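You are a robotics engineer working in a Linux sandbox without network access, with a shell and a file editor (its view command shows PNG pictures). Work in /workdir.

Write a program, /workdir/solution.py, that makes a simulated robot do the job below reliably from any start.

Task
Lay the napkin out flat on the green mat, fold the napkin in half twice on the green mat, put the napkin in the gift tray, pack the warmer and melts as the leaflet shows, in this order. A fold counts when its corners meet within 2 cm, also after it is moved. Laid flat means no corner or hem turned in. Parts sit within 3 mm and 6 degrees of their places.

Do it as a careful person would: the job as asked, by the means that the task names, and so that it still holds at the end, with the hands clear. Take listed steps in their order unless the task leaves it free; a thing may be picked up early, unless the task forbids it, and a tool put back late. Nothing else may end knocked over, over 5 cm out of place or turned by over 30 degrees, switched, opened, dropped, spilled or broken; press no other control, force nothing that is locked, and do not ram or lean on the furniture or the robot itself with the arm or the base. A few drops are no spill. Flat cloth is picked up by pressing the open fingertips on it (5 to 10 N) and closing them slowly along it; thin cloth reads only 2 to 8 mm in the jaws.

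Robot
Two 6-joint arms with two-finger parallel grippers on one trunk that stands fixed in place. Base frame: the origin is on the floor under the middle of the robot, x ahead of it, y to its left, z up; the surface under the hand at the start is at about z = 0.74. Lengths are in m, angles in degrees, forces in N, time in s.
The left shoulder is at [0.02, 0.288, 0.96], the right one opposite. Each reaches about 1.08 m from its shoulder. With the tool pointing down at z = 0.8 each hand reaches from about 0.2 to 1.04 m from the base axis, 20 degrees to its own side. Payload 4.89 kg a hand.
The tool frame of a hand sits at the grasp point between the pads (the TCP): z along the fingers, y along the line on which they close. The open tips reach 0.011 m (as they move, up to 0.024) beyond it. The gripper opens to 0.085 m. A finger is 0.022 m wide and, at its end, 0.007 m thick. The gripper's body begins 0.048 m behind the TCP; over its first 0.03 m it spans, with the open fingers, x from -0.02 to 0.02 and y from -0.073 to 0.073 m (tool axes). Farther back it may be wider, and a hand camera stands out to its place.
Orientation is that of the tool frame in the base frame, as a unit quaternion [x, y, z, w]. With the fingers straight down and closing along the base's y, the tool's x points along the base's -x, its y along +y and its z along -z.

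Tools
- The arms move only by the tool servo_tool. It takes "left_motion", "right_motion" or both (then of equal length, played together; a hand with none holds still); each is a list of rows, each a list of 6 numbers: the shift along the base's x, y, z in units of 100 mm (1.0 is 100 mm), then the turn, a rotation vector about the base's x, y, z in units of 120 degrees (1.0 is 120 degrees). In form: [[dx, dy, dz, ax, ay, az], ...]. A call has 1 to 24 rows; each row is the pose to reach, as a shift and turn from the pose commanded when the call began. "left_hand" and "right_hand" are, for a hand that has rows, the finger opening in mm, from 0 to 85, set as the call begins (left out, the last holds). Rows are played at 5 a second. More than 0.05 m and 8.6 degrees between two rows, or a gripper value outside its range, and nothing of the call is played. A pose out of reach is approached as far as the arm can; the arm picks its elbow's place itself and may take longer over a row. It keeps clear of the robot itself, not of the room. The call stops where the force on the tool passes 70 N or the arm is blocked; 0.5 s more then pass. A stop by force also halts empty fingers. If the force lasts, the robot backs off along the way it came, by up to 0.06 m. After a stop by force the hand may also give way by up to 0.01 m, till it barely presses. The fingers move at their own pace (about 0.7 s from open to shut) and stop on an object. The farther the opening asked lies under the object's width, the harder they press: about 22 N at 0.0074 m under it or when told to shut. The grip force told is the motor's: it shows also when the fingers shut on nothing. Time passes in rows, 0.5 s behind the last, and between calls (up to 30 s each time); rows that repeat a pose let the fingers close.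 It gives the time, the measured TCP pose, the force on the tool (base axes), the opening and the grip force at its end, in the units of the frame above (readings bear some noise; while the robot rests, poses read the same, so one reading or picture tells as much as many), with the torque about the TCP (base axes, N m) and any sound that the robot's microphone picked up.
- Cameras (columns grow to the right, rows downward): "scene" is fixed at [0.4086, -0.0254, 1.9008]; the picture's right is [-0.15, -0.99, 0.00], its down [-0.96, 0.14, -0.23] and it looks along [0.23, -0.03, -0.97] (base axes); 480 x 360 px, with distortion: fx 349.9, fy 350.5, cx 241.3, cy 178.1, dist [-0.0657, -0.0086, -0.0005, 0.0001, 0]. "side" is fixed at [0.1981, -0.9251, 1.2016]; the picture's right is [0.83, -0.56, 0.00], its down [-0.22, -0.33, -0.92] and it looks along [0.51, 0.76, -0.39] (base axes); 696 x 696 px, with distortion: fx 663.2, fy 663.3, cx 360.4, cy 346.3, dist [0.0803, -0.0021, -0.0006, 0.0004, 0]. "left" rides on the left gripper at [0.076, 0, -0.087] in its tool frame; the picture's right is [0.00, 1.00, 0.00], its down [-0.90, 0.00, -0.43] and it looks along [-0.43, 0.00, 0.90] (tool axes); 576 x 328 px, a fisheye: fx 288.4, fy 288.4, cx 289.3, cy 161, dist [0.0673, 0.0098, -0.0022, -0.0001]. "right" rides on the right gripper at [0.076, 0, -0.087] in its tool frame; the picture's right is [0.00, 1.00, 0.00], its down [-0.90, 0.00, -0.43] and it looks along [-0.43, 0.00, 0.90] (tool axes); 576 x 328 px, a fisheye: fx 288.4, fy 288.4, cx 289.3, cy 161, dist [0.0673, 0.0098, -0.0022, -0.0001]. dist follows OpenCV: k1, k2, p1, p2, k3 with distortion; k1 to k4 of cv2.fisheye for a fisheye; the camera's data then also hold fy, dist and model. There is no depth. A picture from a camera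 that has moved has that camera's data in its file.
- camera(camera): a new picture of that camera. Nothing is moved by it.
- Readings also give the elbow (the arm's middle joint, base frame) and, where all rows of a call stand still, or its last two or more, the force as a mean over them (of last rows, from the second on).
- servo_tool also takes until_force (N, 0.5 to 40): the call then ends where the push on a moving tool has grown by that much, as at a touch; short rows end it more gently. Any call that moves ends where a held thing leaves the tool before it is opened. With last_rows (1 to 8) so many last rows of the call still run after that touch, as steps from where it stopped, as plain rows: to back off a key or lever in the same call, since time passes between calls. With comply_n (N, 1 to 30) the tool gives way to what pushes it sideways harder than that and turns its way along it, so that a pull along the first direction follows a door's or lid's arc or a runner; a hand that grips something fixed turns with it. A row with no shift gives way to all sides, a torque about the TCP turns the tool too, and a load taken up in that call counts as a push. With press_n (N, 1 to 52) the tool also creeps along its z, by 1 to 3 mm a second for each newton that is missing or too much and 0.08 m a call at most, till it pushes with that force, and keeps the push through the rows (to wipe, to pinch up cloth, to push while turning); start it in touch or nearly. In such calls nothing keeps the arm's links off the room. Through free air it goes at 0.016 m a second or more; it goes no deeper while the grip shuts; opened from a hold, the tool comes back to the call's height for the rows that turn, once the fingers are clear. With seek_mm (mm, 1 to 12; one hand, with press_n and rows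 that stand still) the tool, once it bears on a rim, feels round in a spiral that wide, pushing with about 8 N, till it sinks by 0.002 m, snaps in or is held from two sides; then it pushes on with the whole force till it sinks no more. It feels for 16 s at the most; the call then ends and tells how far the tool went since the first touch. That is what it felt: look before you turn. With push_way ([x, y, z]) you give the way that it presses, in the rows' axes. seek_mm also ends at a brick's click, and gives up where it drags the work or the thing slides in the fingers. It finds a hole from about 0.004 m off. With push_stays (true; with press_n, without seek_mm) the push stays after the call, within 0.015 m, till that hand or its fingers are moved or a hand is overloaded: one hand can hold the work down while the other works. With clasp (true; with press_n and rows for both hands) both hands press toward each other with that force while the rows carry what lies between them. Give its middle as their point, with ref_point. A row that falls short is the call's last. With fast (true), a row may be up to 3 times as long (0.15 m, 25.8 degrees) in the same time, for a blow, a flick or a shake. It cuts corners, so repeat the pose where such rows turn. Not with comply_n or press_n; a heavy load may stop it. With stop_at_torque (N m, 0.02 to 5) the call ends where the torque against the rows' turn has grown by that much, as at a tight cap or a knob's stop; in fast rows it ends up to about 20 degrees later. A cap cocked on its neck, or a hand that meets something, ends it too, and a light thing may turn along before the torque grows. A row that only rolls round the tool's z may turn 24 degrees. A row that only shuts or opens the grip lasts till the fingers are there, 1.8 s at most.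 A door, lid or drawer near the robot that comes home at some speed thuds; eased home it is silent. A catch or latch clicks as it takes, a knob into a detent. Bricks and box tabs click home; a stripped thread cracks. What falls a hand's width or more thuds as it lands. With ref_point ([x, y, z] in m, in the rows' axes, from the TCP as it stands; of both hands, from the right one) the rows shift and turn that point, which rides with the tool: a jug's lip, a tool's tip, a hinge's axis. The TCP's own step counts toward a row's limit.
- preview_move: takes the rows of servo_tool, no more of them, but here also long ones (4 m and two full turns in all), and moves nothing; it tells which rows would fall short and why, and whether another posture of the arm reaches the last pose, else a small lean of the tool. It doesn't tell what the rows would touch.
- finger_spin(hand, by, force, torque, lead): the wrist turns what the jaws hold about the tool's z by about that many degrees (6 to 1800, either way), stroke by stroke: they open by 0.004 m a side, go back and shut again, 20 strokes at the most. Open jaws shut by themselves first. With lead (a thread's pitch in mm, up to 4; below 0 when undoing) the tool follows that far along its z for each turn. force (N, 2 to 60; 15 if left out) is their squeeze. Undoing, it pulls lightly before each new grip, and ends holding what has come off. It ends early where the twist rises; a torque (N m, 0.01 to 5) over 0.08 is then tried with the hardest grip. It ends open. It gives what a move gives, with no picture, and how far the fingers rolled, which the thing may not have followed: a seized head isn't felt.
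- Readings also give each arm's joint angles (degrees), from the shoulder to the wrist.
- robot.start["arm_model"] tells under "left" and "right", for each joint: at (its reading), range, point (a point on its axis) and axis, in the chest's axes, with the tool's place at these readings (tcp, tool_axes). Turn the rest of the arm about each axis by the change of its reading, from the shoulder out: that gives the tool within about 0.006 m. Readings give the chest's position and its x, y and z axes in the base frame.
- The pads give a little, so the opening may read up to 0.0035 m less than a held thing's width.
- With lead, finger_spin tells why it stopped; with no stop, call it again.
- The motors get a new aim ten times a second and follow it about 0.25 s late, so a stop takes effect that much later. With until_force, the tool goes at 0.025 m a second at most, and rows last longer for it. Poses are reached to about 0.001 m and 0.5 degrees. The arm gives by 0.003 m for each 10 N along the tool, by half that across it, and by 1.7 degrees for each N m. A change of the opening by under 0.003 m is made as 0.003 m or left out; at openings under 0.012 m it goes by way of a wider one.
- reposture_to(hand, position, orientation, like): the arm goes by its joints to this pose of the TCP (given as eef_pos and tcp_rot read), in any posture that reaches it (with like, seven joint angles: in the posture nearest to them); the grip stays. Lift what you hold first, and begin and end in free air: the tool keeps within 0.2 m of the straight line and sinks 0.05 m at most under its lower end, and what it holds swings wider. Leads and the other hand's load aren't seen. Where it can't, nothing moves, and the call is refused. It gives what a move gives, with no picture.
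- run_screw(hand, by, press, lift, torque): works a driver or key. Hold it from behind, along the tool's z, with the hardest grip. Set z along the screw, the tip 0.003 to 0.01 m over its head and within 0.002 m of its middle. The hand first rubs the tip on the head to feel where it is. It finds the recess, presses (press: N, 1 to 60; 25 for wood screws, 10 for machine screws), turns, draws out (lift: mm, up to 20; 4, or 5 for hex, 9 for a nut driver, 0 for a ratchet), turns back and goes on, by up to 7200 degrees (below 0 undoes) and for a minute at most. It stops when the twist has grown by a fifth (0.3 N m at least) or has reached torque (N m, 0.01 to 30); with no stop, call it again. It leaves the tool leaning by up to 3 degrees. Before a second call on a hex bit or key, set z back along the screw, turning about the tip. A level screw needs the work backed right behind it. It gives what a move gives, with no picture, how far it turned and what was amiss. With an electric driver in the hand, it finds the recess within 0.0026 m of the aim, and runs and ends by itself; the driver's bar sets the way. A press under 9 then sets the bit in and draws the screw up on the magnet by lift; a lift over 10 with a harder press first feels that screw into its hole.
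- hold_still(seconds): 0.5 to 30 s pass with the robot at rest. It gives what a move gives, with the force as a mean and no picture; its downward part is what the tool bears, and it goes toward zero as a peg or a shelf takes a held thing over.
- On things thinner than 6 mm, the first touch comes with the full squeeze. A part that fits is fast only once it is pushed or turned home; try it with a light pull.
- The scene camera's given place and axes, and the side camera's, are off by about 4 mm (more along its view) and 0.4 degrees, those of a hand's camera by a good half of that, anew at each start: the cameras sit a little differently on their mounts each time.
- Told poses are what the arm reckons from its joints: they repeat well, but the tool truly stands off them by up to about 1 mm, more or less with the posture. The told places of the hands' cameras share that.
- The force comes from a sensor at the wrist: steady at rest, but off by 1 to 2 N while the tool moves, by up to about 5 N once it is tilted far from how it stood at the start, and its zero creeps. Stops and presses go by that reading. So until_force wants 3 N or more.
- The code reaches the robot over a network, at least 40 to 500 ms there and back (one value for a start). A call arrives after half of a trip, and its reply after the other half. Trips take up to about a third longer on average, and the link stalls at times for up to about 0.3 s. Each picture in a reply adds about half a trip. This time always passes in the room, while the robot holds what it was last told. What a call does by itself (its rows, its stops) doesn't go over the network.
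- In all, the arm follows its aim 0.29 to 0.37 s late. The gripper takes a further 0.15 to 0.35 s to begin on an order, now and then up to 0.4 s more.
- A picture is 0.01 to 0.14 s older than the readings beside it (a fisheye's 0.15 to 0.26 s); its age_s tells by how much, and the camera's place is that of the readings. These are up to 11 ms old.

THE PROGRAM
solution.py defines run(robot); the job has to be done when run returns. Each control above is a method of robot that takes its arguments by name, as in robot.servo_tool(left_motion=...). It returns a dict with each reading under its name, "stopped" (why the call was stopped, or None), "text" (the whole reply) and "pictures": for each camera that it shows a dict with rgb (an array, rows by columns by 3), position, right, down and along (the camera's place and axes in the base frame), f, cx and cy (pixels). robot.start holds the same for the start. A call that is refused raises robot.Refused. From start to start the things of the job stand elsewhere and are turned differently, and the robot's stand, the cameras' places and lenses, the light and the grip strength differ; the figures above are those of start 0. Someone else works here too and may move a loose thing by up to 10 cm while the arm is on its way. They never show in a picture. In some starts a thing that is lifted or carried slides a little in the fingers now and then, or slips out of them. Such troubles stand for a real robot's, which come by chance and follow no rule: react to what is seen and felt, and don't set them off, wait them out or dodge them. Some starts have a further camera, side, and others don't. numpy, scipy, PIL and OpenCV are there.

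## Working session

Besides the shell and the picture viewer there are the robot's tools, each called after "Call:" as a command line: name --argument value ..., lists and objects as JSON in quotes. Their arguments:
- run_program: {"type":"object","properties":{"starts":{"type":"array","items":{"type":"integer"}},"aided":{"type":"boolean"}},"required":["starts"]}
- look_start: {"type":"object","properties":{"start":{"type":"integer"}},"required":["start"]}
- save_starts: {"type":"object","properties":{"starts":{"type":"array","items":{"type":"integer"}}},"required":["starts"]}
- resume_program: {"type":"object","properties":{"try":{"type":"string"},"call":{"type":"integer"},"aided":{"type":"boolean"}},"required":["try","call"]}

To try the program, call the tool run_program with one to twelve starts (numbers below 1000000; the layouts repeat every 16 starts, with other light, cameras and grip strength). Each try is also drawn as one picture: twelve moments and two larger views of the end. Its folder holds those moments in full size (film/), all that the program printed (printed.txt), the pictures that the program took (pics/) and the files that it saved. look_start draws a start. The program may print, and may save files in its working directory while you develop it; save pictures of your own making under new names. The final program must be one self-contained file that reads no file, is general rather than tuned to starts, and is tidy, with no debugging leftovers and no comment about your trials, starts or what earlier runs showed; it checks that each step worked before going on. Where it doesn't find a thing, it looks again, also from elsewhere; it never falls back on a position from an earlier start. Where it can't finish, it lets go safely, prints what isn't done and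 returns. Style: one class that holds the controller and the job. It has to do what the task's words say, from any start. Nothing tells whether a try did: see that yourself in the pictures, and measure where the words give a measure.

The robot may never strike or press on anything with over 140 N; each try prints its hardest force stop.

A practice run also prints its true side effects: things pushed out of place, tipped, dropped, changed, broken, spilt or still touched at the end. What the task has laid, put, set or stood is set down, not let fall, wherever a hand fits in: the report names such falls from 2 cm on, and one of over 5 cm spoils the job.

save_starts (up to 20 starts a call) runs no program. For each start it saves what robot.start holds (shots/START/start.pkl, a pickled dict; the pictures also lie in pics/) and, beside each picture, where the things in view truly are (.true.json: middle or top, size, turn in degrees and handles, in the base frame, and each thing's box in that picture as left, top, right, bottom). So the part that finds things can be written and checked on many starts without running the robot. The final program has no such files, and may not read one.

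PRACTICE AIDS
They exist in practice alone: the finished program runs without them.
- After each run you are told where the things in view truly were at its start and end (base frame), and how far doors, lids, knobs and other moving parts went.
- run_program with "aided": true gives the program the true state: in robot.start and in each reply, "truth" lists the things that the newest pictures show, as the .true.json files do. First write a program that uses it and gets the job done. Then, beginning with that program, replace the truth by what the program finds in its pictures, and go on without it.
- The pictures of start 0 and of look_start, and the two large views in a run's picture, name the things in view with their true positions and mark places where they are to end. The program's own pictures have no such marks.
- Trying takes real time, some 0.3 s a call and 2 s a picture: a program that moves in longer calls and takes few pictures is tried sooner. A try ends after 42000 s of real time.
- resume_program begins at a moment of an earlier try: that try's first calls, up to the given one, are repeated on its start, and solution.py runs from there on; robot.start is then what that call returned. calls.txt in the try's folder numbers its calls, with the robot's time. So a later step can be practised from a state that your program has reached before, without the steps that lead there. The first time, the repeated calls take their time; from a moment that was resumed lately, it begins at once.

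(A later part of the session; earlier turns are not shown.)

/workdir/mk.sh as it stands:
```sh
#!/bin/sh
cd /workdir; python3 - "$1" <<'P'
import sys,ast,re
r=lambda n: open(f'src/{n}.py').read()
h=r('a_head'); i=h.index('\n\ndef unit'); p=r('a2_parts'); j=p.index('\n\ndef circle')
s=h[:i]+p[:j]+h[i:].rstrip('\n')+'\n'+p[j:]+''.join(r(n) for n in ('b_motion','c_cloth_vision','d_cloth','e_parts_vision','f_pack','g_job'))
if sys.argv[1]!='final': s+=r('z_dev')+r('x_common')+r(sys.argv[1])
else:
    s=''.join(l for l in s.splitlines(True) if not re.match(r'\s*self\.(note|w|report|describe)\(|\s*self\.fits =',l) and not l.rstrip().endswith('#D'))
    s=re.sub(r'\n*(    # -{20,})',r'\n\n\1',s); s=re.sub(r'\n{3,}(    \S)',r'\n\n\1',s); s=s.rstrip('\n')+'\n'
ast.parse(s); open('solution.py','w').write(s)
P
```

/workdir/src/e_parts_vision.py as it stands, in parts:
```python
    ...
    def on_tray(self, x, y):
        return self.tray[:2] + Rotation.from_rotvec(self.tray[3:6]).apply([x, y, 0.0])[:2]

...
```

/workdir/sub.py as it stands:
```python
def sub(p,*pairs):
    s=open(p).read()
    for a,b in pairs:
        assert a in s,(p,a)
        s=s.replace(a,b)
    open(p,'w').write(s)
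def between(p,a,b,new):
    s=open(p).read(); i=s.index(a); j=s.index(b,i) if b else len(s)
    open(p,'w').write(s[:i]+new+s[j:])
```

```bash
cd /workdir; cat src/d_cloth.py
```

```text
    # ------------------------------------------------------------------ handling the napkin

    def on_mat(self, x, y):
        return self.mat + (x, y)

    def park(self, hand):
        return self.aim(hand, self.on_mat(-0.12, 0.27) if hand == "left" else self.on_mat(-0.17, -0.44), 1.0)

    def survey(self):
        """A picture of the whole mat from the left hand, the right one out of the way."""
        self.go({"left": [self.raised("left", 0.86), self.aim("left", self.on_mat(-0.11, 0.02), 1.17)],
                 "right": [self.raised("right", 0.86), self.park("right")]}, grip=dict.fromkeys(HANDS, 85))
        return self.look("left")

    def right_view(self):
        """Look at the near half of the mat with the right hand, while the left one holds the napkin."""
        self.go({"right": [self.raised("right", 0.86), self.aim("right", self.on_mat(-0.19, -0.12), 1.02, 30)]},
                grip={"right": 85})
        return self.see_cloth(self.look("right"))

    def fingers(self, hand, xy, up, yaw, lean=(0.0, 0.0), opening=0.0):
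        """The pose with the fingertips over xy and their lowest corner `up` above the mat."""
        pose = self.aim(hand, xy, TABLE + up, yaw, lean, finger_reach(opening))
        return pose + np.abs(self.attitude(pose).as_matrix()[2, :2]) @ (0.011, opening / 2 + 0.007) * UP

    def pinch_pose(self, hand, xy, up, yaw):
        """Fingertips level over xy; to reach, the hand leans along its heading and turns outward."""
        out = heading(xy - ARM_AXIS[hand])
        for share in np.linspace(0.0, 1.0, 10):
            way = yaw + share * wrap(out - yaw, 180)
            for slant in np.arange(0, 14 + 20 * share, 2) * np.sign(unit(way) @ unit(out)):
                pose = self.placed(xy, TABLE + up + 0.011 * abs(np.sin(np.radians(slant))), way, slant * unit(way), TIP)
                if self.reaches(hand, pose + 0.07 * UP):
                    return pose
        return pose

    def awkward(self, hand, xy, inward):
        """From 0 up: how badly a hand gets at a place, for its reach and for the leaflet."""
        pose = self.pinch_pose(hand, xy, 0.0, inward)
        by_leaflet = xy[0] > self.mat[0] + 0.17 and xy[1] < self.mat[1] - 0.1
        return abs(wrap(pose[3] - inward, 180)) / 30 + norm(pose[4:]) / 40 + 2 * by_leaflet

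    def hover(self, spots, turn=0.0, opening=38):
        """Open the jaws over spots of the napkin. spots: hand -> (xy, way in which the cloth will leave).

        turn is how far the hands will have to turn afterwards.
        """
        poses = {}
        for hand, (xy, inward) in spots.items():
            facing = self.facing(hand, xy)
            options = [facing + wrap(inward + flip - facing) for flip in (0, 180)]
            yaw = min(options, key=lambda yaw: max(abs(yaw - facing), abs(yaw + turn - facing), 160))
            poses[hand] = [self.raised(hand, 0.85), self.pinch_pose(hand, xy, 0.075, yaw)]
        return not self.go(poses, grip=dict.fromkeys(spots, opening))

    def nip(self, spots, force=6, slack=0.0):
        """From hovering, press the open fingertips on the spots and shut them. Returns the hands that got nothing.

        Two hands first slide toward each other by slack, so that they do not pull on each other's pleat.
        """
        yaws = {hand: self.pose(hand)[3] + wrap(inward - self.pose(hand)[3], 180) for hand, (_, inward) in spots.items()}
        self.go({hand: self.pinch_pose(hand, xy, 0.005, yaws[hand]) for hand, (xy, _) in spots.items()}, speed=0.15)
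        self.bear_down(spots, force)
        if slack and len(spots) == 2:
            self.go({hand: self.pose(hand) + np.pad(slack * unit(heading(self.grip_middle() - xy)), (0, 4))
                     for hand, (xy, _) in spots.items()}, 0.03, press_n=force)
        self.stay(spots, grip=0, press_n=force)
        for hand, (_, inward) in spots.items():
            self.twist[hand] = inward - self.pose(hand)[3]
        return self.empty(spots)

    def pinch(self, targets, inset, turn=0.0, corner=True, press=6):
        """Pinch the napkin up at points of its outline. targets: hand -> (point, way into the napkin)."""
        for deeper, opening, force in ((0.0, 38, press), (0.008, 47, 9)):
            spots = {hand: (point + inset * unit(inward), inward) for hand, (point, inward) in targets.items()}
            if not self.hover(spots, turn, opening):
                return False
            for hand, (point, inward) in targets.items():
                cloth = self.see_cloth(self.look(hand))
                near = np.zeros((0, 2)) if cloth is None else cloth["outline"][norm(cloth["outline"] - point) < 0.028]
                if len(near) < 8:
                    return False
                point = near[np.argmin(near @ unit(inward) if corner else norm(near - point))]
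                spots[hand] = (point + (inset + deeper) * unit(inward), inward)
            targets = {hand: targets[hand] for hand in self.nip(spots, force, 0.006)}
            if not targets:
                return True
            self.let_go(targets)
        return False

    def bear_down(self, hands, force):
        for _ in range(4):
            self.stay(hands, 3, press_n=force)
            if all(self.now[hand + "_ft_force"][2] > 0.7 * force for hand in hands):
                break

    def holds(self, hand, thinnest=0.0003):
        return thinnest < self.width(hand) < 0.018 and self.now[hand + "_grasp_force"] > 1.2

    def empty(self, hands):
        """The hands that have shut on next to nothing, once their fingers have come to rest."""
        if any(self.now[hand + "_grasp_force"] < 5 for hand in hands):
            self.stay(hands)
        return [hand for hand in hands if not self.holds(hand, 0.0011)]

    def holding(self, hand, xy, up, inward):
        """A pose with the fingertips `up` over xy and the held cloth leaving them along inward."""
        now = self.pose(hand)[3]
        aside = 200 * max(xy[1] - 0.24, 0.0) * (hand == "right")
        return self.aim(hand, xy, TABLE + up, now + wrap(inward - self.twist[hand] - now), (0.0, aside), TIP)

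    def abreast(self, middle, up, way, span, splay=45):
        """Poses for both hands on one edge of the napkin, which lies square to way."""
        side = 1 if -135 < wrap(way) <= 45 else -1
        return {hand: self.holding(hand, middle + sign * span / 2 * unit(way + 90), up, way - sign * splay)
                for hand, sign in (("left", side), ("right", -side))}

    def between_hands(self, x, y, span):
        """A middle for both hands, moved to the right where the left one would come too near its own arm."""
        middle = self.on_mat(x, y)
        ahead = middle[0] - ARM_AXIS["left"][0]
        if ahead < ARM_ROOM:
            middle[1] = min(middle[1], ARM_AXIS["left"][1] - span / 2 - np.sqrt(ARM_ROOM ** 2 - ahead ** 2))
        return middle

    def carry(self, stations, speed=0.22):
        """Take the napkin through stations; tells whether the hands still hold it."""
        stopped = self.go({hand: [station[hand] for station in stations] for hand in stations[0]}, speed=speed)
        return not stopped and all(self.holds(hand) for hand in stations[0])

    def grip_point(self, hand):
        pose = self.pose(hand)
        return pose[:3] + self.attitude(pose).apply([0.0, 0.0, TIP])

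    def grip_middle(self):
        return (self.grip_point("left")[:2] + self.grip_point("right")[:2]) / 2

    def span(self):
        return norm(self.grip_point("left")[:2] - self.grip_point("right")[:2])

    def tension(self):
        across = unit(heading(self.grip_point("left") - self.grip_point("right")))
        return (np.array(self.now["right_ft_force"]) - self.now["left_ft_force"])[:2] @ across / 2

    def tauten(self, station, span, most, step):
        """Move the hands apart until the cloth between them pulls. station: span -> poses. Returns the span then."""
        while self.tension() < 0.8 and span < most:
            span = min(span + step, most)
            if not self.carry([station(span)]):
                return None
        return span

    def let_go(self, hands):
        self.stay(hands, grip=36)
        self.go({hand: self.raised(hand, 0.85) for hand in hands})

    def smooth_corners(self):
        """Open the jaws on the held corners and stroke those outward."""
        self.bear_down(HANDS, 3)
        self.stay(HANDS, grip=30, press_n=3)
        poses = {hand: self.pose(hand) for hand in HANDS}
        self.go({hand: pose - np.pad(0.02 * unit(pose[3] + self.twist[hand]), (0, 4)) for hand, pose in poses.items()},
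                0.03, press_n=3)
        self.go({hand: self.raised(hand, 0.85) for hand in HANDS})

    def abandon(self):
        """Lay whatever is still held down on the mat."""
        lifted = [hand for hand in HANDS if self.holds(hand) and self.pose(hand)[2] > TABLE + 0.08]
        others = [hand for hand in HANDS if hand not in lifted]
        if others:
            self.let_go(others)
        if lifted:
            poses = {hand: self.pose(hand) for hand in lifted}
            middle = np.mean([pose[:2] for pose in poses.values()], 0) + (0.03, 0.1) * np.array(lifted == ["right"])
            if others:
                self.go({others[0]: [self.raised(others[0], 0.9), self.park(others[0])]})
            self.go({hand: [self.raised(hand, TABLE + 0.4)]
                     + [self.aim(hand, pose[:2] - middle + self.on_mat(x, 0.02), TABLE + up, pose[3])
                        for x, up in ((-0.18, 0.4), (0.08, 0.04))] for hand, pose in poses.items()})
            self.let_go(lifted)

    # ------------------------------------------------------------------ spreading the napkin

    def trail(self, cloth, tip, peel):
        """Hang the napkin by a tip in front of the table and draw it back over the edge.

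        Its lowest corner is wiped out straight and ends nearest to the robot.
        To peel layers apart, the pinch is firm and well inside the tip, where it takes the top one alone.
        """
        inward, fill = self.inward_at(cloth, tip)
        facing = self.facing("left", self.mat)
        yaw = facing + wrap(inward - facing)
        turn = min((wrap(-160 - inward) + more for more in (-360, 0, 360)),
                   key=lambda turn: min(max(abs(yaw + flip - facing), abs(yaw + flip + turn - facing), 160)
                                        for flip in (-180, 0, 180)) + abs(turn) / 1000)
        self.note("tip", cloth, [tip])
        inset = 0.062 if peel else INSET if fill > 0.2 else 0.034
        if not self.pinch({"left": (tip, inward)}, inset, turn, press=9 if peel else 6):
            return False
        yaw = self.pose("left")[3]

        def at(xy, up, share=1.0):
            return {"left": self.aim("left", xy, TABLE + up, yaw + share * turn, ahead=TIP)}

        brink = self.on_mat(-0.35, -0.1)
        return (self.carry([at(tip + 0.04 * unit(inward), 0.15, 0.0), at(self.on_mat(-0.1, -0.04), 0.47, 0.0)])
                and self.carry([at(brink, 0.47), at(brink, 0.21)])
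                and self.carry([at(self.on_mat(-0.15, -0.08), 0.2), at(self.on_mat(0.11, 0.04), 0.09),
                                at(self.on_mat(0.23, 0.12), 0.015)]))

    def open_up(self, cloth, folded=False):
        """From any heap, or from a poor fold, to a napkin that lies roughly square."""
        def bluntness(point):
            inward, fill = self.inward_at(cloth, point)
            return fill + 0.1 * self.awkward("left", point, inward) + 0.3 * sum(norm(point - old) < 0.04 for old in self.tips_tried)

        tip = self.corners(cloth)[3]["tip"] if folded else min(cloth["outline"][::4], key=bluntness)
        self.tips_tried.append(tip)
        self.hems_tried = []
        length = 0.0
        for attempt in range(7):
            peel = length < 0.37 and (folded or attempt > 1)
            if not self.trail(cloth, tip, peel):
                return False
            cloth, grip = self.right_view(), self.grip_point("left")[:2]
            if cloth is None:
                return False
            tip = cloth["outline"][np.argmax(norm(cloth["outline"] - grip))]
            length = norm(tip - grip)
            self.note(f"trail L={length:.3f}{'p' * int(peel)}", cloth, [tip])
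            if length > 0.4 and not peel:
                break
            self.let_go(["left"])
            self.go({"right": self.park("right")})
        else:
            return False

        ring = cloth["outline"][np.abs(norm(cloth["outline"] - tip) - 0.095) < 0.002]
        hem = ring[np.argmin(ring @ unit(heading(grip - tip) + 90))]
        if not self.pinch({"right": (hem, self.inward_at(cloth, hem, 0.03)[0])}, 0.015, corner=False):
            return False
        span = self.span() - 0.005

        def at(x, up):
            return self.abreast(self.between_hands(x, span / 2 - 0.14, span), up, 0, span, splay=80)

        if not (self.carry([{hand: self.raised(hand, 0.9) for hand in HANDS}, at(-0.1, 0.31)])
                and self.carry([at(-0.34, 0.31), at(-0.34, 0.19)])
                and self.carry([at(-0.285, 0.19), at(-0.17, 0.18), at(0.07, 0.04), at(0.11, 0.012)])):
            return False
        line = heading(self.grip_point("left") - self.grip_point("right"))
        self.let_go(["right"])
        cloth, grip = self.right_view(), self.grip_point("left")[:2]
        if cloth is None:
            return False
        tip = cloth["outline"][np.argmax(cloth["outline"] @ unit(line + 90))]
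        self.note(f"corner d={norm(tip - grip):.3f}", cloth, [tip])
        return (0.22 < norm(tip - grip) < 0.35 and self.pinch({"right": (tip, self.inward_at(cloth, tip)[0])}, INSET)
                and self.lay(0, min(self.span(), 0.275)))

    def lay(self, way, span):
        """With two neighbouring corners held, hang the napkin and lay it out along x."""
        high = self.on_mat(-0.03, 0.0)
        if not self.carry([{hand: self.raised(hand, 0.86) for hand in HANDS}, self.abreast(high, 0.34, way, span)]):
            return False
        span = self.tauten(lambda wide: self.abreast(high, 0.34, way, wide), span, NAPKIN + 0.001 - 1.41 * INSET, 0.005)
        if span is None:
            return False
        self.note(f"hang span {span:.3f}", side=True)

        def at(x, up):
            return self.abreast(self.between_hands(x, 0.0 if way else 0.02, span), up, way, span)

        if way:
            laid = (self.carry([at(-0.34, 0.34), at(-0.34, 0.24)])
                    and self.carry([at(-0.285, 0.235), at(-0.15, 0.22), at(0.075, 0.05), at(0.115, 0.008)]))
        else:
            laid = (self.carry([at(0.17, 0.315)])
                    and self.carry([at(0.15, 0.29), at(0.06, 0.245), at(-0.15, 0.04), at(-0.172, 0.006)]))
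        if laid:
            self.smooth_corners()
        return laid

    @staticmethod
    def hem_targets(corners, first):
        """Which hand takes which end of the hem that runs from the corner `first` to the next one."""
        one, other = corners[first]["tip"], corners[(first + 1) % 4]["tip"]
< truncated lines 288-298 >
...orners[(first + 1) % 4]["flaw"], 2)
                    + abs(sides[first] - NAPKIN) / 0.03 + (3.0, 0.0, 1.0, 1.5)[first] + 0.7 * self.hems_tried.count(first)
                    + sum(self.awkward(hand, point + 0.03 * unit(inward), inward) for hand, (point, inward) in targets))

        first = min(range(4), key=doubt)
        if cloth["area"] > 0.062 and sides[first] > 0.24 and len(self.hems_tried) < (4 if cloth["area"] > 0.1 else 3):
            self.hems_tried.append(first)
            self.w("hem", first, [round(doubt(k), 1) for k in range(4)])
            return (self.pinch(self.hem_targets(corners, first), INSET, 90 * (first % 2))
                    and self.lay(180 * (first in (1, 2)), min(self.span(), 0.28)))
        return self.open_up(cloth)

    # ------------------------------------------------------------------ folding and stowing the napkin

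    def drape(self, cloth):
        """The first fold: pinch both ends of the middle line, let the halves hang together and draw them down."""
        corners = self.corners(cloth)
        hems = {"left": corners[2:], "right": corners[:2]}

        def spots():
            far, near = (np.mean([corner["tip"] for corner in hems[hand]], 0) for hand in HANDS)
            line = heading(near - far)
            return {"left": (far + 0.02 * unit(line), line), "right": (near - 0.02 * unit(line), line + 180)}

        if not self.hover(spots()):
            return False
        for hand in HANDS:
            seen = self.see_cloth(self.look(hand))
            hems[hand] = [seen and self.corner_near(seen, corner["tip"], corner["inward"], 0.025) for corner in hems[hand]]
            if not all(hems[hand]):
                return False
        if max(norm(old["tip"] - new["tip"]) for old, new in zip(corners, hems["right"] + hems["left"])) > 0.012:
            self.note("raised corner")
            return self.spread(self.see_cloth(self.survey()) or cloth)
        self.note("tips " + str([np.round((k["tip"] - self.mat) * 1000).astype(int).tolist() for h in HANDS for k in hems[h]]))
        if self.nip(spots()):
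            return False
        start, span = self.grip_middle(), self.span() + 0.004
        goal = self.on_mat(-0.025, np.interp(self.mat[1], [0.15, 0.25], [-0.1, -0.13]))

        def at(origin, left, up, wide=None):
            return self.abreast(origin + (0.0, left), up, -90, wide or span, splay=90)

        if not self.carry([at(start, 0.0, 0.06, self.span()), at(start, 0.0, 0.19), at(goal, 0.215, 0.19)], 0.15):
            return False
        span = self.tauten(lambda wide: at(goal, 0.215, 0.19, wide), span, span + 0.016, 0.004)
        self.note(f"hang {span}", side=True)
        if span is None or not self.carry([at(goal, 0.205, 0.16), at(goal, 0.135, 0.135), at(goal, 0.09, 0.1),
                                           at(goal, 0.0, 0.011)], 0.14):
            return False
        self.stay(HANDS, grip=24)
        self.carry([at(goal, -0.04, 0.009), at(goal, -0.045, 0.09)], 0.12)
        return True

    def side_by_side(self, middle, up, line, span, tilt=0.0, opening=0.0, apart=(0.0, 0.0)):
        """Poses for both hands on a line from left to right, their jaws closing across it and tilted ahead.

        The wrists lean apart by two angles. To keep a tilt, a hand that would fall short leans along the line.
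        """
        poses = {}
        for hand, side, yaw, least in zip(HANDS, (-1, 1), (line, line + 180), apart):
            for pitch in least + np.arange(0, 22 if tilt else 1, 2):
                lean = tilt * unit(line + 90) + pitch * unit(yaw)
                poses[hand] = self.fingers(hand, middle + side * span / 2 * unit(line), up, yaw, lean, opening)
                if np.allclose(poses[hand][4:], lean):
                    break
        return poses

    def ends_seen(self, ends, inward):
        """The left and the right end of an edge again, each from the hand that is over it. None if not there."""
        across, found = unit(heading(ends[1] - ends[0])), []
        for hand, end, side in zip(HANDS, ends, (1, -1)):
            cloth, ways = self.see_cloth(self.look(hand)), np.array([side * across, unit(inward)])
            if not (cloth and self.corner_near(cloth, end, heading(ways.sum(0)), 0.028)):
                self.note("ends None " + hand, cloth, [end])
                return None
            found.append(self.square_corner(cloth, end, ways))
        self.note("ends " + str(np.round((np.array([*ends, *found]) - self.mat) * 1000, 1).tolist()))
        return np.array(found)

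    def with_inner_fingers_still(self, opening, **options):
        """Change the opening of both hands so that the fingers on the napkin's side keep their place."""
        inward = unit(heading(self.grip_point("right") - self.grip_point("left")) + 90)
        for hand in HANDS:
            options[hand + "_motion"] = [[*(5 * (self.width(hand) - max(opening, 0.004)) * inward).tolist(), 0.0, 0.0, 0.0, 0.0]]
            options[hand + "_hand"] = 1000 * opening
        self.call("servo_tool", **options)

    def sweep(self, cloth, openings, tilt, inset, span):
        """Pin the napkin with one finger of each hand and sweep all layers of its near edge up against that finger.

        The left hand stands `inset` from the edge's left end. Returns where the two ends lay, or None.
        """
        ends = np.array([corner["tip"] for corner in self.corners(cloth)[:2]])

        def at(up):
            line = heading(ends[1] - ends[0])
            middle = ends[0] + (inset + span / 2) * unit(line) + (openings[0] / 2 - 0.008) * unit(line + 90)
            return self.side_by_side(middle, up, line, span, tilt, openings[0])

        if self.go({hand: [self.raised(hand, 0.86), pose] for hand, pose in at(0.05).items()},
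                   grip=dict.fromkeys(HANDS, 1000 * openings[0])):
            return None
        ends = self.ends_seen(ends, heading(ends[1] - ends[0]) + 90)
        if ends is None or self.go(at(0.003), 0.15):
            return None
        self.bear_down(HANDS, 5)
        for opening in [*openings[1:], 0.0]:
            self.with_inner_fingers_still(opening, press_n=5)
        self.stay(HANDS, 3)
        empty = self.empty(HANDS)
        self.note(f"swept {self.width('left')} {self.width('right')}", shot=True)
        return None if empty else ends

    def turn_over(self, cloth):
        """The second fold: carry the near end over to the far one and brush its hems out.

        They are laid a little beyond the far hems, since the top layers draw back on the way to the tray.
        """
        far = np.array([corner["tip"] for corner in self.corners(cloth)[:1:-1]])
        near = self.sweep(cloth, [0.044], 3, 0.031, 0.121)
        if near is None:
            return False
        start, span, line = self.grip_middle(), self.span(), heading(near[1] - near[0])
        from_left = (start - near[0]) @ unit(line)

        def lifted(ahead, up):
            return self.side_by_side(start + ahead * unit(line + 90), up, line, span)

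        def landed(ahead, up, opening=0.0, wider=0.0):
            way = heading(far[1] - far[0])
            middle = far[0] + (from_left - wider / 2) * unit(way) + (ahead - HEM_HELD) * unit(way + 90)
            return self.side_by_side(middle, up, way, span + wider, 0.0, opening)

        if not self.carry([lifted(0.01, 0.025), lifted(0.04, 0.06), lifted(0.09, 0.095)], 0.16):
            return False
        below = self.see_cloth(self.look("left"))
        self.note("lifted", below)
        if below is not None and (((below["outline"] - near[0]) @ unit(line + 90)) < 0.045).sum() > 40:
            self.carry([lifted(0.04, 0.06), lifted(0.01, 0.025), lifted(0.0, 0.008)], 0.16)
            return False
        for stations in ([(-0.11, 0.098), (-0.06, 0.063)], [(-0.031, 0.034)]):
            if not self.carry([landed(*station) for station in stations], 0.12):
                return False
            again = self.ends_seen(far, heading(far[1] - far[0]) - 90)
            far = far if again is None else again
        if not self.carry([landed(0.0, 0.013)], 0.06):
            return False
        self.note("down", shot=True)
        self.go(landed(0.0, 0.013, 0.044), grip=dict.fromkeys(HANDS, 44))
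        self.note("opened", shot=True)
        for behind, first, last in ((0.006, 0.0, 0.01), (0.016, 0.017, 0.019)):
            if first:
                self.go(landed(behind, 0.032, 0.044, first), 0.15)
            stroke = [landed(behind, 0.007, 0.044, first), landed(0.055, 0.005, 0.044, last)]
            self.go({hand: [station[hand] for station in stroke] for hand in HANDS}, 0.06)
            self.bear_down(HANDS, 3)
            self.go(landed(0.055, 0.032, 0.044, last), 0.12)
            self.note("brushed", shot=True)
        return True

    def stow(self, cloth):
        """Take the folded napkin by its last fold, swing it toward the tray and draw it over the rim into the bay."""
        ends = self.sweep(cloth, np.linspace(FOLD_HELD + 0.008, 0.016, 4), 2.3, 0.016, 0.142)
        if ends is None:
            return False
        start, span, line = self.grip_middle(), self.span(), heading(ends[1] - ends[0])
        square = np.degrees(self.tray[5])

        def held(middle, up, way, share=1.0):
            return self.side_by_side(middle, up, way, span - 0.006 * share, apart=(13 * share, 5.5 * share))

        def swung(turn):
            way = (self.on_tray(BAY + 0.004, 0.22) - start) * (unit(turn)[1], 1 - unit(turn)[0])
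            return held(start + way, 0.01, line + (square - line) * turn / 90, np.clip(turn / 60 - 0.25, 0, 1))

        def over_bay(left, up):
            return held(self.on_tray(BAY + 0.004, left), up, square)

        if not self.carry([swung(turn) for turn in range(0, 91, 15)], 0.1):
            return False
        self.note(f"swung {self.width('left')} {self.width('right')}", side=True)
        trailing = self.see_cloth(self.look("left"))
        tail = np.percentile((trailing["outline"] - self.grip_middle()) @ unit(square + 90), 92) if trailing else 0.115
        end = np.clip(0.08 - tail, -0.047, -0.028)
        self.note(f"tail {tail:.3f} end {end:.3f}", trailing)
        if not self.carry([over_bay(0.145, 0.054), over_bay(0.06, 0.054)], 0.1):
            return False
        self.note("over", side=True)
        if not self.carry([over_bay(end + 0.02, 0.036), over_bay(end, 0.024)], 0.08):
            return False
        self.note("landed", side=True, shot=True)
        for opening in (0.028, min(0.092 + end, FOLD_HELD - 0.008)):
            self.with_inner_fingers_still(opening, press_n=3)
        self.note("unpleated", shot=True)
        self.go({hand: self.pose(hand) + 0.09 * UP for hand in HANDS}, 0.12)
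        return True

    def stagger_on_mat(self, cloth):
        """How far the top layer of the twice folded napkin lies short of the others. Up to 1 is good."""
        corners = self.corners(cloth)
        pic = self.view(corners[3]["tip"] - (0.01, 0.06), 0.93, -90, "left")
        ends = self.open_corner(pic, np.mean([corner["tip"] for corner in corners], 0), TABLE + 0.003, corners[3]["inward"])
        return np.inf if ends is None else norm(ends[1] - ends[0]) / 0.014

    def in_bay(self):
        """Whether the napkin lies within its bay of the tray."""
        bay, turn = self.on_tray(BAY, 0.0), np.degrees(self.tray[5])
        self.go({"left": self.park("left"), "right": self.raised("right", 0.95)}, grip={"right": 85})
        xy = grid(bay, 0.17, 0.17, CELL)
        cloth = xy[largest(self.napkin_mask(self.view(self.on_tray(BAY - 0.04, 0.0), 0.95, -90), xy, BAY_FLOOR + 0.006))]
        farthest = np.abs((cloth - bay) @ np.column_stack([unit(turn), unit(turn + 90)])).max(initial=0.0)
        self.note(f"stowed {farthest:.3f}")
        return 0 < farthest < 0.122

    def corner_in_tray(self, aside):
        """The stowed napkin's open corner, seen from over it or from so far to its left."""
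        pic = self.view(self.on_tray(BAY - 0.06, aside), 0.885, -90)
        return self.open_corner(pic, self.on_tray(BAY, 0.0), BAY_FLOOR + 0.002, np.degrees(self.tray[5]) - 45)

    def draw_out(self, corner, shift):
        """Press on the stowed napkin near the corner of its top layer, and slide that layer by a shift."""
        turn = np.degrees(self.tray[5])
        spot = corner + 0.038 * unit(turn - 90) + 0.033 * unit(turn)
        above, upon = (self.fingers("right", spot, BAY_FLOOR - TABLE + up, turn - 125, opening=0.03) for up in (0.05, 0.004))
        self.move(above, opening=0.03)
        self.move(upon, speed=0.15)
        self.bear_down(["right"], 9)
        self.move(self.pose("right") + np.pad(shift, (0, 4)), speed=0.06, press_n=9)
        self.move(self.pose("right") + 0.05 * UP, speed=0.12)

    def even_out(self):
        """Draw the stowed napkin's top layer out to the others. Returns how far its corners then seem to be apart."""
        along, left = (unit(np.degrees(self.tray[5]) + more) for more in (0, 90))
        bottom = None
        for slides_left in range(3, -1, -1):
            slanted, ends = self.corner_in_tray(0.07), self.corner_in_tray(0.0)
            if slanted is None or ends is None:
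                return np.inf
            outer, top = ends
            bottom = outer if bottom is None else bottom
            height = np.clip(3 * (top - slanted[1]) @ left, 0.0, 0.02)
            apart = np.hypot(max(norm(top - outer), norm(top - bottom), norm(outer - bottom)) - 0.002, height)
            shift = sum(np.clip((bottom - top) @ way - spare, 0.0, 0.016) * way for way, spare in ((left, 0.003), (-along, 0.003)))
            self.note(f"even {apart * 1000:.0f} h{height * 1000:.0f} shift {np.round(shift * 1000)}")
            if not slides_left or apart < 0.014 or norm(shift) < 0.005 or (outer - bottom) @ left > 0.008:
                return apart
            self.draw_out(top, shift)

    def fetch(self):
        """Find the napkin where it is off the mat and bring it back, by its top layer if it is folded."""
        self.go({"left": [self.raised("left", 0.9), self.park("left")]})
        for pic in self.overviews():
            xy = grid(self.on_mat(-0.02, -0.35), 0.22, 0.35, CELL)
            depth = ndimage.distance_transform_edt(self.napkin_mask(pic, xy, TABLE + 0.025)) * CELL
            if depth.max() > 0.025:
                break
        else:
            return False
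        inside = xy[depth > min(0.044, 0.8 * depth.max())]
        spot = inside[np.argmin(inside @ unit(-45))]
        self.move(self.raised("right", 0.95), self.pinch_pose("right", spot, 0.07, -45), opening=0.038)
        self.move(self.pinch_pose("right", spot, 0.0, -45), speed=0.025, until_force=4)
        self.bear_down(["right"], 9)
        self.stay(["right"], grip=0, press_n=9)
        self.note("fetched", shot=True)
        if not self.empty(["right"]):
            self.move(self.raised("right", 0.9))
        self.abandon()
        return True
```

```bash
cd /workdir; cat src/g_job.py src/b_motion.py src/z_dev.py; cat t9.py t10.py
```

```text
    # ------------------------------------------------------------------ the job

    def find_mat(self):
        pics = [self.unmasked(camera, self.robot.start["pictures"][camera]) for camera in ("scene", "left")]
        for xy in ((0.55, 0.15), (0.7, 0.35), (0.7, 0.0)):
            self.mat = self.spot_mat(pics)
            if self.mat is not None:
                return True
            pics.append(self.view(np.array(xy), 1.15, 0, "left"))
        return False

    def get_bearings(self):
        """Find the mat and the tray, and learn how both hand cameras sit."""
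        if not self.find_mat():
            return False
        self.go({"left": self.park("left")})
        if not self.find_tray():
            return False
        self.go({"right": [self.raised("right", 0.95), self.aim("right", self.on_mat(-0.2, -0.62), 1.0)]})
        self.fit_sockets("left")
        mat = self.spot_mat([self.survey()])
        self.mat = self.mat if mat is None else mat
        return True

    def leeway(self):
        """How much a measure of the napkin may exceed its limit: more as the time for doing it again runs out."""
        return np.interp(self.now["clock"] / PATIENCE, [0.5, 0.95, 1.0], [1.0, 1.15, 2.5])

    def folds_in(self, cloth, before):
        """How often the napkin is folded: as often as before or once more. 0 if it lies flat, None if it is amiss."""
        if self.unflatness(cloth) < min(self.leeway(), 1.5):
            return 0
        if before in (0, 1) and self.misfold(cloth, 1) < self.leeway():
            return 1
        if before in (1, 2) and self.misfold(cloth, 2) < self.leeway() and self.stagger_on_mat(cloth) < self.leeway():
            return 2
        return None

    def pack_napkin(self):
        """Spread, fold and stow the napkin. Each look at it decides what comes next."""
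        folds = None
        while self.now["clock"] < NAPKIN_TIME:
            cloth = self.see_cloth(self.survey())
            if cloth is None:
                folds = None
                if not self.fetch():
                    return False
                continue
            before, folds = folds, self.folds_in(cloth, folds)
            self.describe(cloth, folds)
            if folds is None and before is not None and cloth["area"] < 0.07:
                done = self.open_up(cloth, folded=True)
            elif folds is None:
                done = self.spread(cloth)
            elif folds < 2:
                done = self.turn_over(cloth) if folds else self.drape(cloth)
            else:
                done = self.find_tray() and self.stow(cloth)
                apart = self.even_out() if done and self.in_bay() else np.inf
                self.w("GATE tray", round(apart / 0.0195, 2))
                if apart < 0.0195 * self.leeway():
                    self.doubts += ["The napkin's corners may not meet within 2 cm."] * int(apart > 0.02)
                    return True
            if not done:
                self.note("abandon", shot=True)
                self.abandon()
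        return False

    def clear_hands(self):
        self.go({hand: [self.raised(hand, 0.9), self.park(hand)] for hand in HANDS})

    def work(self):
        steps = {"finding the mat and the tray": self.get_bearings, "the napkin": self.pack_napkin,
                 "finding the sockets": self.find_tray}
        steps.update({"the " + name: partial(self.pack, name) for name in PARTS})
        try:
            for name, step in list(steps.items()):
                if not step():
                    break
                del steps[name]
        except self.robot.Refused as refusal:
            print("The robot refused a move:", refusal)
            self.put_down()
        if self.mat is not None:
            self.clear_hands()
        print("Not done: " + ", ".join(steps) if steps else "The gift tray is packed.", *self.doubts, sep="\n")

    def put_down(self):
        """Lower whatever a hand still holds until it touches, and let it go."""
        for hand in HANDS:
            if self.now[hand + "_grasp_force"] > 2:
                pose = self.pose(hand)
                self.go({hand: pose + (TABLE + TIP - pose[2]) * UP}, speed=0.025, until_force=5)
                self.stay([hand], grip=min(1000 * self.width(hand) + 12, 85))


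def run(robot):
    GiftPacker(robot).work()
class GiftPacker:
    """The controller and the job.

    A pose is [x, y, z, yaw, lean x, lean y]. Yaw is the heading of the hand: its camera trails
    and its jaws close across it. Lean is the level way in which the fingers point, in degrees.
    """

    def __init__(self, robot):
        self.robot = robot
        self.now = robot.start
        self.mat = None
        self.twist = {}
        self.tips_tried = []
        self.hems_tried = []
        self.camera_errors = {}
        self.tray = None
        self.loose = {}
        self.packed = []
        self.doubts = []

    # ------------------------------------------------------------------ motion

    @staticmethod
    def attitude(pose):
        lean = Rotation.from_rotvec([pose[5], -pose[4], 0.0], degrees=True)
        return lean * Rotation.from_euler("yz", [180.0, pose[3]], degrees=True)

    @staticmethod
    def facing(hand, xy):
        """The heading of the arm's plane when the hand is over xy."""
        out = xy - ARM_AXIS[hand]
        offset = np.degrees(np.arcsin(min(0.134 / norm(out), 1.0)))
        return heading(out) + (offset if hand == "left" else -offset)

    def pose(self, hand):
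        place, turn = np.array(self.now[hand + "_eef_pos"]), Rotation.from_quat(self.now[hand + "_tcp_rot"])
        along = turn.apply([0.0, 0.0, 1.0])
        lean = along[:2] / max(norm(along[:2]), 1e-9) * np.degrees(np.arccos(np.clip(-along[2], -1, 1)))
        upright = Rotation.from_rotvec([-lean[1], lean[0], 0.0], degrees=True) * turn
        about = self.facing(hand, place[:2]) + self.now[hand + "_joint angles"][-1] * (1 if hand == "left" else -1)
        return np.array([*place, about + wrap(heading(upright.apply([-1.0, 0.0, 0.0])) - about), *lean])

    def width(self, hand):
        return self.now[hand + "_width"]

    def reaches(self, hand, pose):
        along = self.attitude(pose).apply([0.0, 0.0, 1.0])
        wrist = np.asarray(pose[:3]) - 0.242 * along
        out = wrist[:2] - ARM_AXIS[hand]
        pitch = np.arctan2(along[:2] @ out / norm(out), -along[2])
        radius = np.sqrt(max(out @ out - 0.134 ** 2, 0.0))
        return np.hypot(radius - 0.1 * np.cos(pitch), wrist[2] - 0.1 * np.sin(pitch) - SHOULDER_Z) < 0.802

    def placed(self, xy, z, yaw, lean, ahead=0.0):
        """The pose that puts the point `ahead` of the TCP at xy and z."""
        pose = np.array([*xy, z, yaw, *lean])
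        pose[:3] -= self.attitude(pose).apply([0.0, 0.0, ahead])
        return pose

    def aim(self, hand, xy, z, yaw=0.0, lean=(0.0, 0.0), ahead=0.0):
        """Like placed, but where the arm would fall short the hand leans outward as needed."""
        facing, out = self.facing(hand, xy), unit(heading(xy - ARM_AXIS[hand]))
        yaw = np.clip(yaw, facing - WRIST_TURN, facing + WRIST_TURN)
        for more in range(0, 62, 2):
            pose = self.placed(xy, z, yaw, np.asarray(lean) + more * out, ahead)
            if self.reaches(hand, pose):
                break
        return pose

    def raised(self, hand, z):
        pose = self.pose(hand)
        return self.aim(hand, pose[:2], max(z, pose[2]), pose[3], pose[4:])

    def call(self, name, **arguments):
        self.now = getattr(self.robot, name)(**arguments)
        return self.now["stopped"]

    def go(self, paths, speed=0.24, grip=None, **options):
        """Take the hands through lists of poses together. Returns why the move stopped, or None."""
        paths = {hand: [self.pose(hand), *np.atleast_2d(path)] for hand, path in paths.items()}
        count = max(len(path) for path in paths.values())
        paths = {hand: np.array(path + path[-1:] * (count - len(path))) for hand, path in paths.items()}
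        spans = np.full(count - 1, 1e-3)
        for path in paths.values():
            turns = Rotation.concatenate([self.attitude(pose) for pose in path])
            steps = np.diff(path, axis=0)
            angles = np.maximum(np.degrees((turns[1:] * turns[:-1].inv()).magnitude()), norm(steps[:, 3:]))
            spans = np.maximum(spans, np.maximum(norm(steps[:, :3]) / speed, angles / 40.0))
        knots = np.concatenate([[0.0], np.cumsum(spans)])
        pace = np.ones(int(np.ceil(knots[-1] / 0.2)) + (knots[-1] > 0.3))
        pace[[0, -1]] = 0.5
        times = np.cumsum(pace) / pace.sum() * knots[-1]
        poses = {hand: np.array([np.interp(times, knots, column) for column in path.T]).T
                 for hand, path in paths.items()}
        origin = {hand: path[0] for hand, path in paths.items()}
        for part in np.array_split(np.arange(len(times)), -(-len(times) // 24)):
            arguments = dict(options)
            for hand in paths:
                back = self.attitude(origin[hand]).inv()
                arguments[hand + "_motion"] = [
                    [*((pose[:3] - origin[hand][:3]) * 10).tolist(),
                     *((self.attitude(pose) * back).as_rotvec(degrees=True) / 120).tolist()]
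                    for pose in poses[hand][part]]
                if grip and hand in grip:
                    arguments[hand + "_hand"] = float(grip[hand])
                origin[hand] = poses[hand][part[-1]]
            if self.call("servo_tool", **arguments):
                return self.now["stopped"]
        short = max(norm(self.pose(hand)[:3] - path[-1, :3]) for hand, path in paths.items())
        return "fell short" if short > 0.015 else None

    def stay(self, hands, rows=1, grip=None, **options):
        """Rows that stand still: to open, shut or press."""
        for hand in hands:
            options[hand + "_motion"] = [[0.0] * 6] * rows
            if grip is not None:
                options[hand + "_hand"] = float(grip)
        return self.call("servo_tool", **options)

    def look(self, camera):
        return self.unmasked(camera, self.robot.camera(camera=camera)["pictures"][camera])

    def unmasked(self, camera, pic):
        """The picture with "free" added: the pixels that the camera's own fingers do not cover."""
        free = np.full(pic["rgb"].shape[:2], 255, np.uint8)
        if camera in HANDS:
            pose, half = self.pose(camera), self.width(camera) / 2
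            tip = 0.027 - 0.014 * (half / 0.0425) ** 3
            for side in (-1, 1):
                for x, ys, zs in ((0.013, (-0.003, 0.011), (-0.03, tip)), (0.018, (0.0, 0.018), (-0.04, tip - 0.022)),
                                  (0.022, (-0.006, 0.034), (-0.06, tip - 0.036))):
                    box = [(sx * x, side * (half + y), z) for sx in (-1, 1) for y in ys for z in zs]
                    pixels = project(pic, pose[:3] + self.attitude(pose).apply(box))
                    cv2.fillConvexPoly(free, cv2.convexHull(pixels.astype(np.int32)), 0)
        lab = cv2.cvtColor(np.asarray(pic["rgb"], np.float32) / 255, cv2.COLOR_RGB2Lab) * np.float32([0.7, 1, 1])
        pic = dict(pic, free=free, lab=cv2.GaussianBlur(lab, (0, 0), 0.7))
        return nudged(pic, self.camera_errors[camera]) if camera in self.camera_errors else pic



import time, json, os
class Dev(GiftPacker):
    CAP=5400; STEPS=[]; BACK=0.037; IRON=True
    STROKE=[(0.016,0.01,0.0),(0.024,0.022,0.004),(0.035,0.02,0.01),(0.042,0.013,0.014),(0.046,0.006,0.016)]
    def __init__(self, robot):
        super().__init__(robot); self.t0=time.time(); self.k=0; self.truth=robot.start.get('truth'); self.logf=open('log.txt','w'); self.released=None; self.npic=0
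    def w(self,*a): print(f"[{time.time()-self.t0:.0f}s c{self.now['clock']}]",*a,file=self.logf,flush=True)
    def call(self,name,**a):
        if time.time()-self.t0>self.CAP: raise TimeoutError
        r=super().call(name,**a); n=self.now
        self.w('  ',name,{k:(len(v) if k.endswith('motion') else v) for k,v in a.items()},'STOP '+str(r) if r else '',*[f"|{h[0]} {np.round(self.pose(h),4).tolist()[:3]}{np.round(self.pose(h)[3:]).tolist()} F{n[h+'_ft_force']} w{n[h+'_width']} g{n[h+'_grasp_force']}" for h in HANDS if h+'_motion' in a])
        known=('clock','left','right','chest')
        for line in n['text'].split('\n'):
            if not line.startswith(known): self.w('      TEXT',line[:300])
        return r
    def look(self,camera):
        r=self.robot.camera(camera=camera); self.truth=r.get('truth') or self.truth; self.npic+=1
        self.w('   look',camera,self.npic); self.pic=self.unmasked(camera,r['pictures'][camera])
        with open('truth.txt','a') as f: print(json.dumps({'cam':camera,'n':self.npic,'pos':list(self.pic['position']),'truth':r.get('truth'),'mat':None if self.mat is None else list(self.mat),**{h:[list(self.pose(h)),self.width(h)] for h in HANDS}}),file=f)
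        return self.pic
    def shots(self,hands=HANDS):
        for h in hands: self.look(h)
    def true(self,name):
        for t in self.truth or []:
            if t['name']==name and 'top' not in t: return t
    def describe(self,cloth,folds):
        corners,(sides,stray)=self.corners(cloth),self.measure(cloth)
        self.note(f"SEEN {folds} "+" ".join("%.1f"%c["flaw"] for c in corners)+f" {np.round(sides*1000).astype(int)} {stray:.3f}",cloth,[c["tip"] for c in corners])
    def note(self,text,cloth=None,marks=(),side=False,shot=False):
        if shot: self.shots()
        if side:
            try: self.look('side')
            except Exception: self.look('scene')
        n=self.true('napkin'); self.k+=1
        self.w(f'N{self.k}',text,'' if cloth is None else f"area {cloth['area']:.4f}",'' if not n else f"TRUE open {n['lies_open']} top {n['top_z']} "+str(np.round((np.array(n['own_corners'])-[*self.mat,TABLE])*1000).astype(int).tolist()))
        if cloth is not None:
            im=cloth['rgb'].astype(np.uint8).copy(); o=cloth['xy'][0,0]
            px=lambda p:(int((p[1]-o[1])/CELL),int((p[0]-o[0])/CELL))
            for p in marks: cv2.circle(im,px(p),7,(0,0,255),2)
            if n:
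                for p in n['own_corners']: cv2.circle(im,px(p),3,(0,255,255),-1)
            im=np.ascontiguousarray(im[::-1,::-1][50:,40:]); cv2.putText(im,text[:30],(3,50),0,0.7,(255,255,255),2)
            cv2.imwrite(f'n{self.k:02d}.png',im[...,::-1])
TN={'tealight':'beeswax tealight','warmer':'melt warmer','dish':'warmer dish',**{k+' melt':k+' wax melt' for k in ('red','pink','orange','purple','green')}}
def _report(self,name,what,state,*more):
    t=self.true(TN[name])
    self.w('P',name,what,None if state is None else f"{np.round(state[:3]*1000,1).tolist()} tilt {tilt_of(state):.0f}",*more,'' if not t else f"TRUE {t['centre']} {t['tilt']}"+('' if state is None else f" err {np.round((state[:3]-t['centre'])*1000,1).tolist()}"))
Dev.report=_report; Dev.OFF={}
def _go(self,paths,speed=0.24,grip=None,**o):
    r=GiftPacker.go(self,paths,speed,grip,**o)
    for h,p in paths.items():
        d=self.pose(h)-np.atleast_2d(p)[-1]
        if not r and (norm(d[:3])>0.004 or norm(d[3:])>2.5): self.w('SHORT',h,np.round(d,3).tolist())
    return r
Dev.go=_go
def start_no(): return int(os.getcwd().split('start')[-1].split('_')[0].split('/')[0]) if 'start' in os.getcwd() else 0
import sys,os,numpy as np,fake,importlib.util
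sp=importlib.util.spec_from_file_location('s','/workdir/solution.py'); S=importlib.util.module_from_spec(sp); sp.loader.exec_module(S)
os.makedirs('/tmp/f',exist_ok=True); os.chdir('/tmp/f')
M=np.array([.648,.148]); u=S.unit
FLAT=[[-.21,.18],[-.21,-.15],[.12,-.15],[.12,.18]]; HALF=[[-.19,.05],[-.19,-.112],[.145,-.112],[.145,.05]]
for j in map(int,sys.argv[1:]):
    os.chdir('/workdir'); f=fake.Fake(8,None); os.chdir('/tmp/f'); o=f.servo_tool
    def st(o=o,**a):
        n=o(**a)
        for h in S.HANDS:
            if h+'_hand' in a: n[h+'_grasp_force']=20*(a[h+'_hand']<1)
        return n
    f.servo_tool=st
    c=S.Dev(f); c.mat=M; c.fits=[]; c.LAND=0.014; c.PASSES=[(0.006,0.0),(0.016,0.012)]
    Q=[[-.02,.05],[-.02,-.112],[.145,-.112],[.145,.05]]
    def poly():
        L=open('log.txt').read()
        if ' brushed' in L: return Q
        if ' swept' in L: return [[-.05,.05],[-.05,-.112],[.145,-.112],[.145,.05]]
        return HALF if ' tips' in L else FLAT
    f.pics=lambda s,cam: fake.render(s,cam,poly(),M)
    c.tray=S.state_at([*c.on_mat(-0.066,-0.355),0.0]); c.find_tray=lambda: True; c.keep=lambda s: print('tray',s); c.stagger_in_tray=(lambda o: lambda: (o(),0.5)[1])(c.stagger_in_tray)
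    S.NAPKIN_TIME=200; print(c.pack_napkin())
    os.system("grep -E 'VAR| N[0-9]|SHORT' log.txt | sed 's/TRUE.*//' | cut -c1-190")
import sys,os,numpy as np,fake,importlib.util
sp=importlib.util.spec_from_file_location('s','/workdir/solution.py'); S=importlib.util.module_from_spec(sp); sp.loader.exec_module(S)
os.makedirs('/tmp/f',exist_ok=True); os.chdir('/tmp/f')
M=np.array([.648,.148]); u=S.unit
FLAT=[[-.21,.18],[-.21,-.15],[.12,-.15],[.12,.18]]; HALF=[[-.19,.05],[-.19,-.112],[.145,-.112],[.145,.05]]
for j in map(int,sys.argv[1:]):
    os.chdir('/workdir'); f=fake.Fake(8,None); os.chdir('/tmp/f'); o=f.servo_tool
    def st(o=o,**a):
        n=o(**a)
        for h in S.HANDS:
            if h+'_hand' in a: n[h+'_grasp_force']=20*(a[h+'_hand']<1)
        return n
    f.servo_tool=st
    c=S.Dev(f); c.mat=M; c.fits=[]; c.LAND=0.014; c.PASSES=[(0.006,0.0),(0.016,0.012)]
    Q=[[-.02,.05],[-.02,-.112],[.145,-.112],[.145,.05]]
    def poly():
        L=open('log.txt').read()
        if ' brushed' in L: return Q
        if ' swept' in L: return [[-.05,.05],[-.05,-.112],[.145,-.112],[.145,.05]]
        return HALF if ' tips' in L else FLAT
    f.pics=lambda s,cam: fake.render(s,cam,poly(),M)
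    c.tray=S.state_at([*c.on_mat(-0.066,-0.355),0.0]); c.find_tray=lambda: True; c.keep=lambda s: print('tray',s); c.stagger_in_tray=(lambda o: lambda: (o(),0.5)[1])(c.stagger_in_tray)
    cl=c.see_cloth(c.survey()); print("spread",c.spread(cl)); f.pics=lambda s,cam: fake.render(s,cam,[[-.195,-.275],[-.195,-.44],[-.03,-.44],[-.03,-.275]],M); print("fetch",c.fetch()); os.system("cut -c1-150 log.txt"); break
    os.system("grep -E 'VAR| N[0-9]|SHORT' log.txt | sed 's/TRUE.*//' | cut -c1-190")
```

```bash
cd /workdir; python3 - <<'P'
from sub import sub
sub('t9.py',("c.keep=lambda s: print('tray',s); c.stagger_in_tray=(lambda o: lambda: (o(),0.5)[1])(c.stagger_in_tray)","""c.in_bay=(lambda o: lambda: (o(),True)[1])(c.in_bay); c.stagger_on_mat=(lambda o: lambda cl: (o(cl),0.5)[1])(c.stagger_on_mat); cit=c.corner_in_tray; K=[0]
    def cc(a):
        cit(a); K[0]+=1; b=c.on_tray(S.BAY-0.08,0.08); return np.array([b,b+(0.004,-0.02+0.005*(K[0]//2))])
    c.corner_in_tray=cc"""))
P
./mk.sh run36; time python3 t9.py 0 2>&1 | tail -50; cat ga.py
```

```text
[0s c1.5] N1 SEEN 0 0.2 0.1 0.2 0.2 [326 327 326 327] 0.003 area 0.1091 
[0s c4.6] N2 tips [[116, -148], [118, 178], [-209, 178], [-209, -147]]  
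[0s c14.8] N3 hang 0.3062508620678266  
[0s c23.6] N4 SEEN 1 0.2 0.1 0.1 0.1 [156 333 162 332] 0.003 area 0.0544 
[1s c26.9] N5 ends [[-189.5, 47.0], [-189.5, -109.0], [-189.5, 50.0], [-189.5, -112.0]]  
[1s c31.7] N6 swept 0.002 0.002  
[1s c33.6] N7 lifted area 0.0245 
[1s c35.7] N8 ends [[142.0, 50.0], [143.5, -112.0], [143.3, 50.2], [143.7, -111.8]]  
[1s c37.0] N9 ends [[143.3, 50.2], [143.7, -111.8], [143.4, 50.1], [143.6, -111.9]]  
[1s c38.7] N10 down  
[1s c39.6] N11 opened  
[1s c43.9] N12 brushed  
[1s c49.5] N13 brushed  
[1s c57.2] N14 stagger [0. 0.] flap 0 extent [162.5 159.5]  
[1s c57.2] N15 SEEN 2 0.1 0.2 0.1 0.1 [162 162 162 161] 0.003 area 0.0268 
[2s c60.5] N16 ends [[-18.5, 50.0], [-18.5, -112.0], [-18.5, 50.0], [-18.5, -112.0]]  
[2s c68.0] N17 swept 0.002 0.002  
[2s c72.3] N18 swung 0.002 0.002  
[2s c72.3] N19 tail 0.183 end -0.047 area 0.0011 
[2s c75.0] N20 over  
[2s c77.5] N21 landed  
[2s c79.3] N22 unpleated  
[2s c94.2] N23 stowed 0.000  
[2s c98.8] N24 even 20 h15 shift [-1. 12.]  
[2s c111.1] N25 even 17 h15 shift [-1.  7.]  
[2s c123.2] N26 even 16 h15 shift [-1.  2.]  
True
import sys,re,glob,ast,numpy as np
from itertools import combinations as cb
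def sp(C): return max(np.linalg.norm(a-b) for a,b in cb(C,2)), max(np.linalg.norm((a-b)[:2]) for a,b in cb(C,2))
def f1(C):
    e=lambda i,j: np.linalg.norm(C[i]-C[j]); return min(max(e(0,1),e(2,3)),max(e(0,3),e(1,2)))
for r in sys.argv[1:]:
  for d in sorted(glob.glob(f'runs/{r}_*')):
    prev=None; st=[]; g=''
    for l in open(d+'/log.txt'):
        if 'GATE flat' in l: g=l.split('GATE ')[1].strip()
        if 'GATE mat' in l or 'GATE tray' in l:
            print(d[-3:],f'  c{c:.0f}',l.split('GATE ')[1].strip().ljust(10),'true %2.0f/%2.0f'%sp(C),' '.join(st),''.join('(%d,%d,%d)'%tuple(x) for x in C),g.split()[-1] if 'mat' in l else ''); st=[]
        m=re.match(r'\[\d+s c([\d.]+)\] N(\d+) (.*?) ?(area [\d.]+)? ?TRUE open (\S+) top (\S+) (\[\[.*\]\])',l)
        if not m: continue
        t=m.group(3); C=np.array(ast.literal_eval(m.group(7))); c=float(m.group(1))
        if t.startswith('stagger'): q=t.split(); st.append(f'[N{m.group(2)} s{q[2]} c{q[4]} l{q[6]}]')
        if t.startswith('tail'): print(d[-3:],'     ',t)
        if t.startswith('SEEN'):
            if prev=='0': print(d[-3:],f'c{c:.0f} F1 {t[5]} gate',g.split()[3],'true %.0f'%f1(C),t[6:].replace('one',''))
            if prev=='1' and t[5]=='N' and float(g.split()[-1])>=1.5: print(d[-3:],f'  c{c:.0f} F2 rejected',g,'true %2.0f/%2.0f'%sp(C))
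            prev=t[5]
real	0m2.887s
user	0m2.685s
sys	0m0.399s
```

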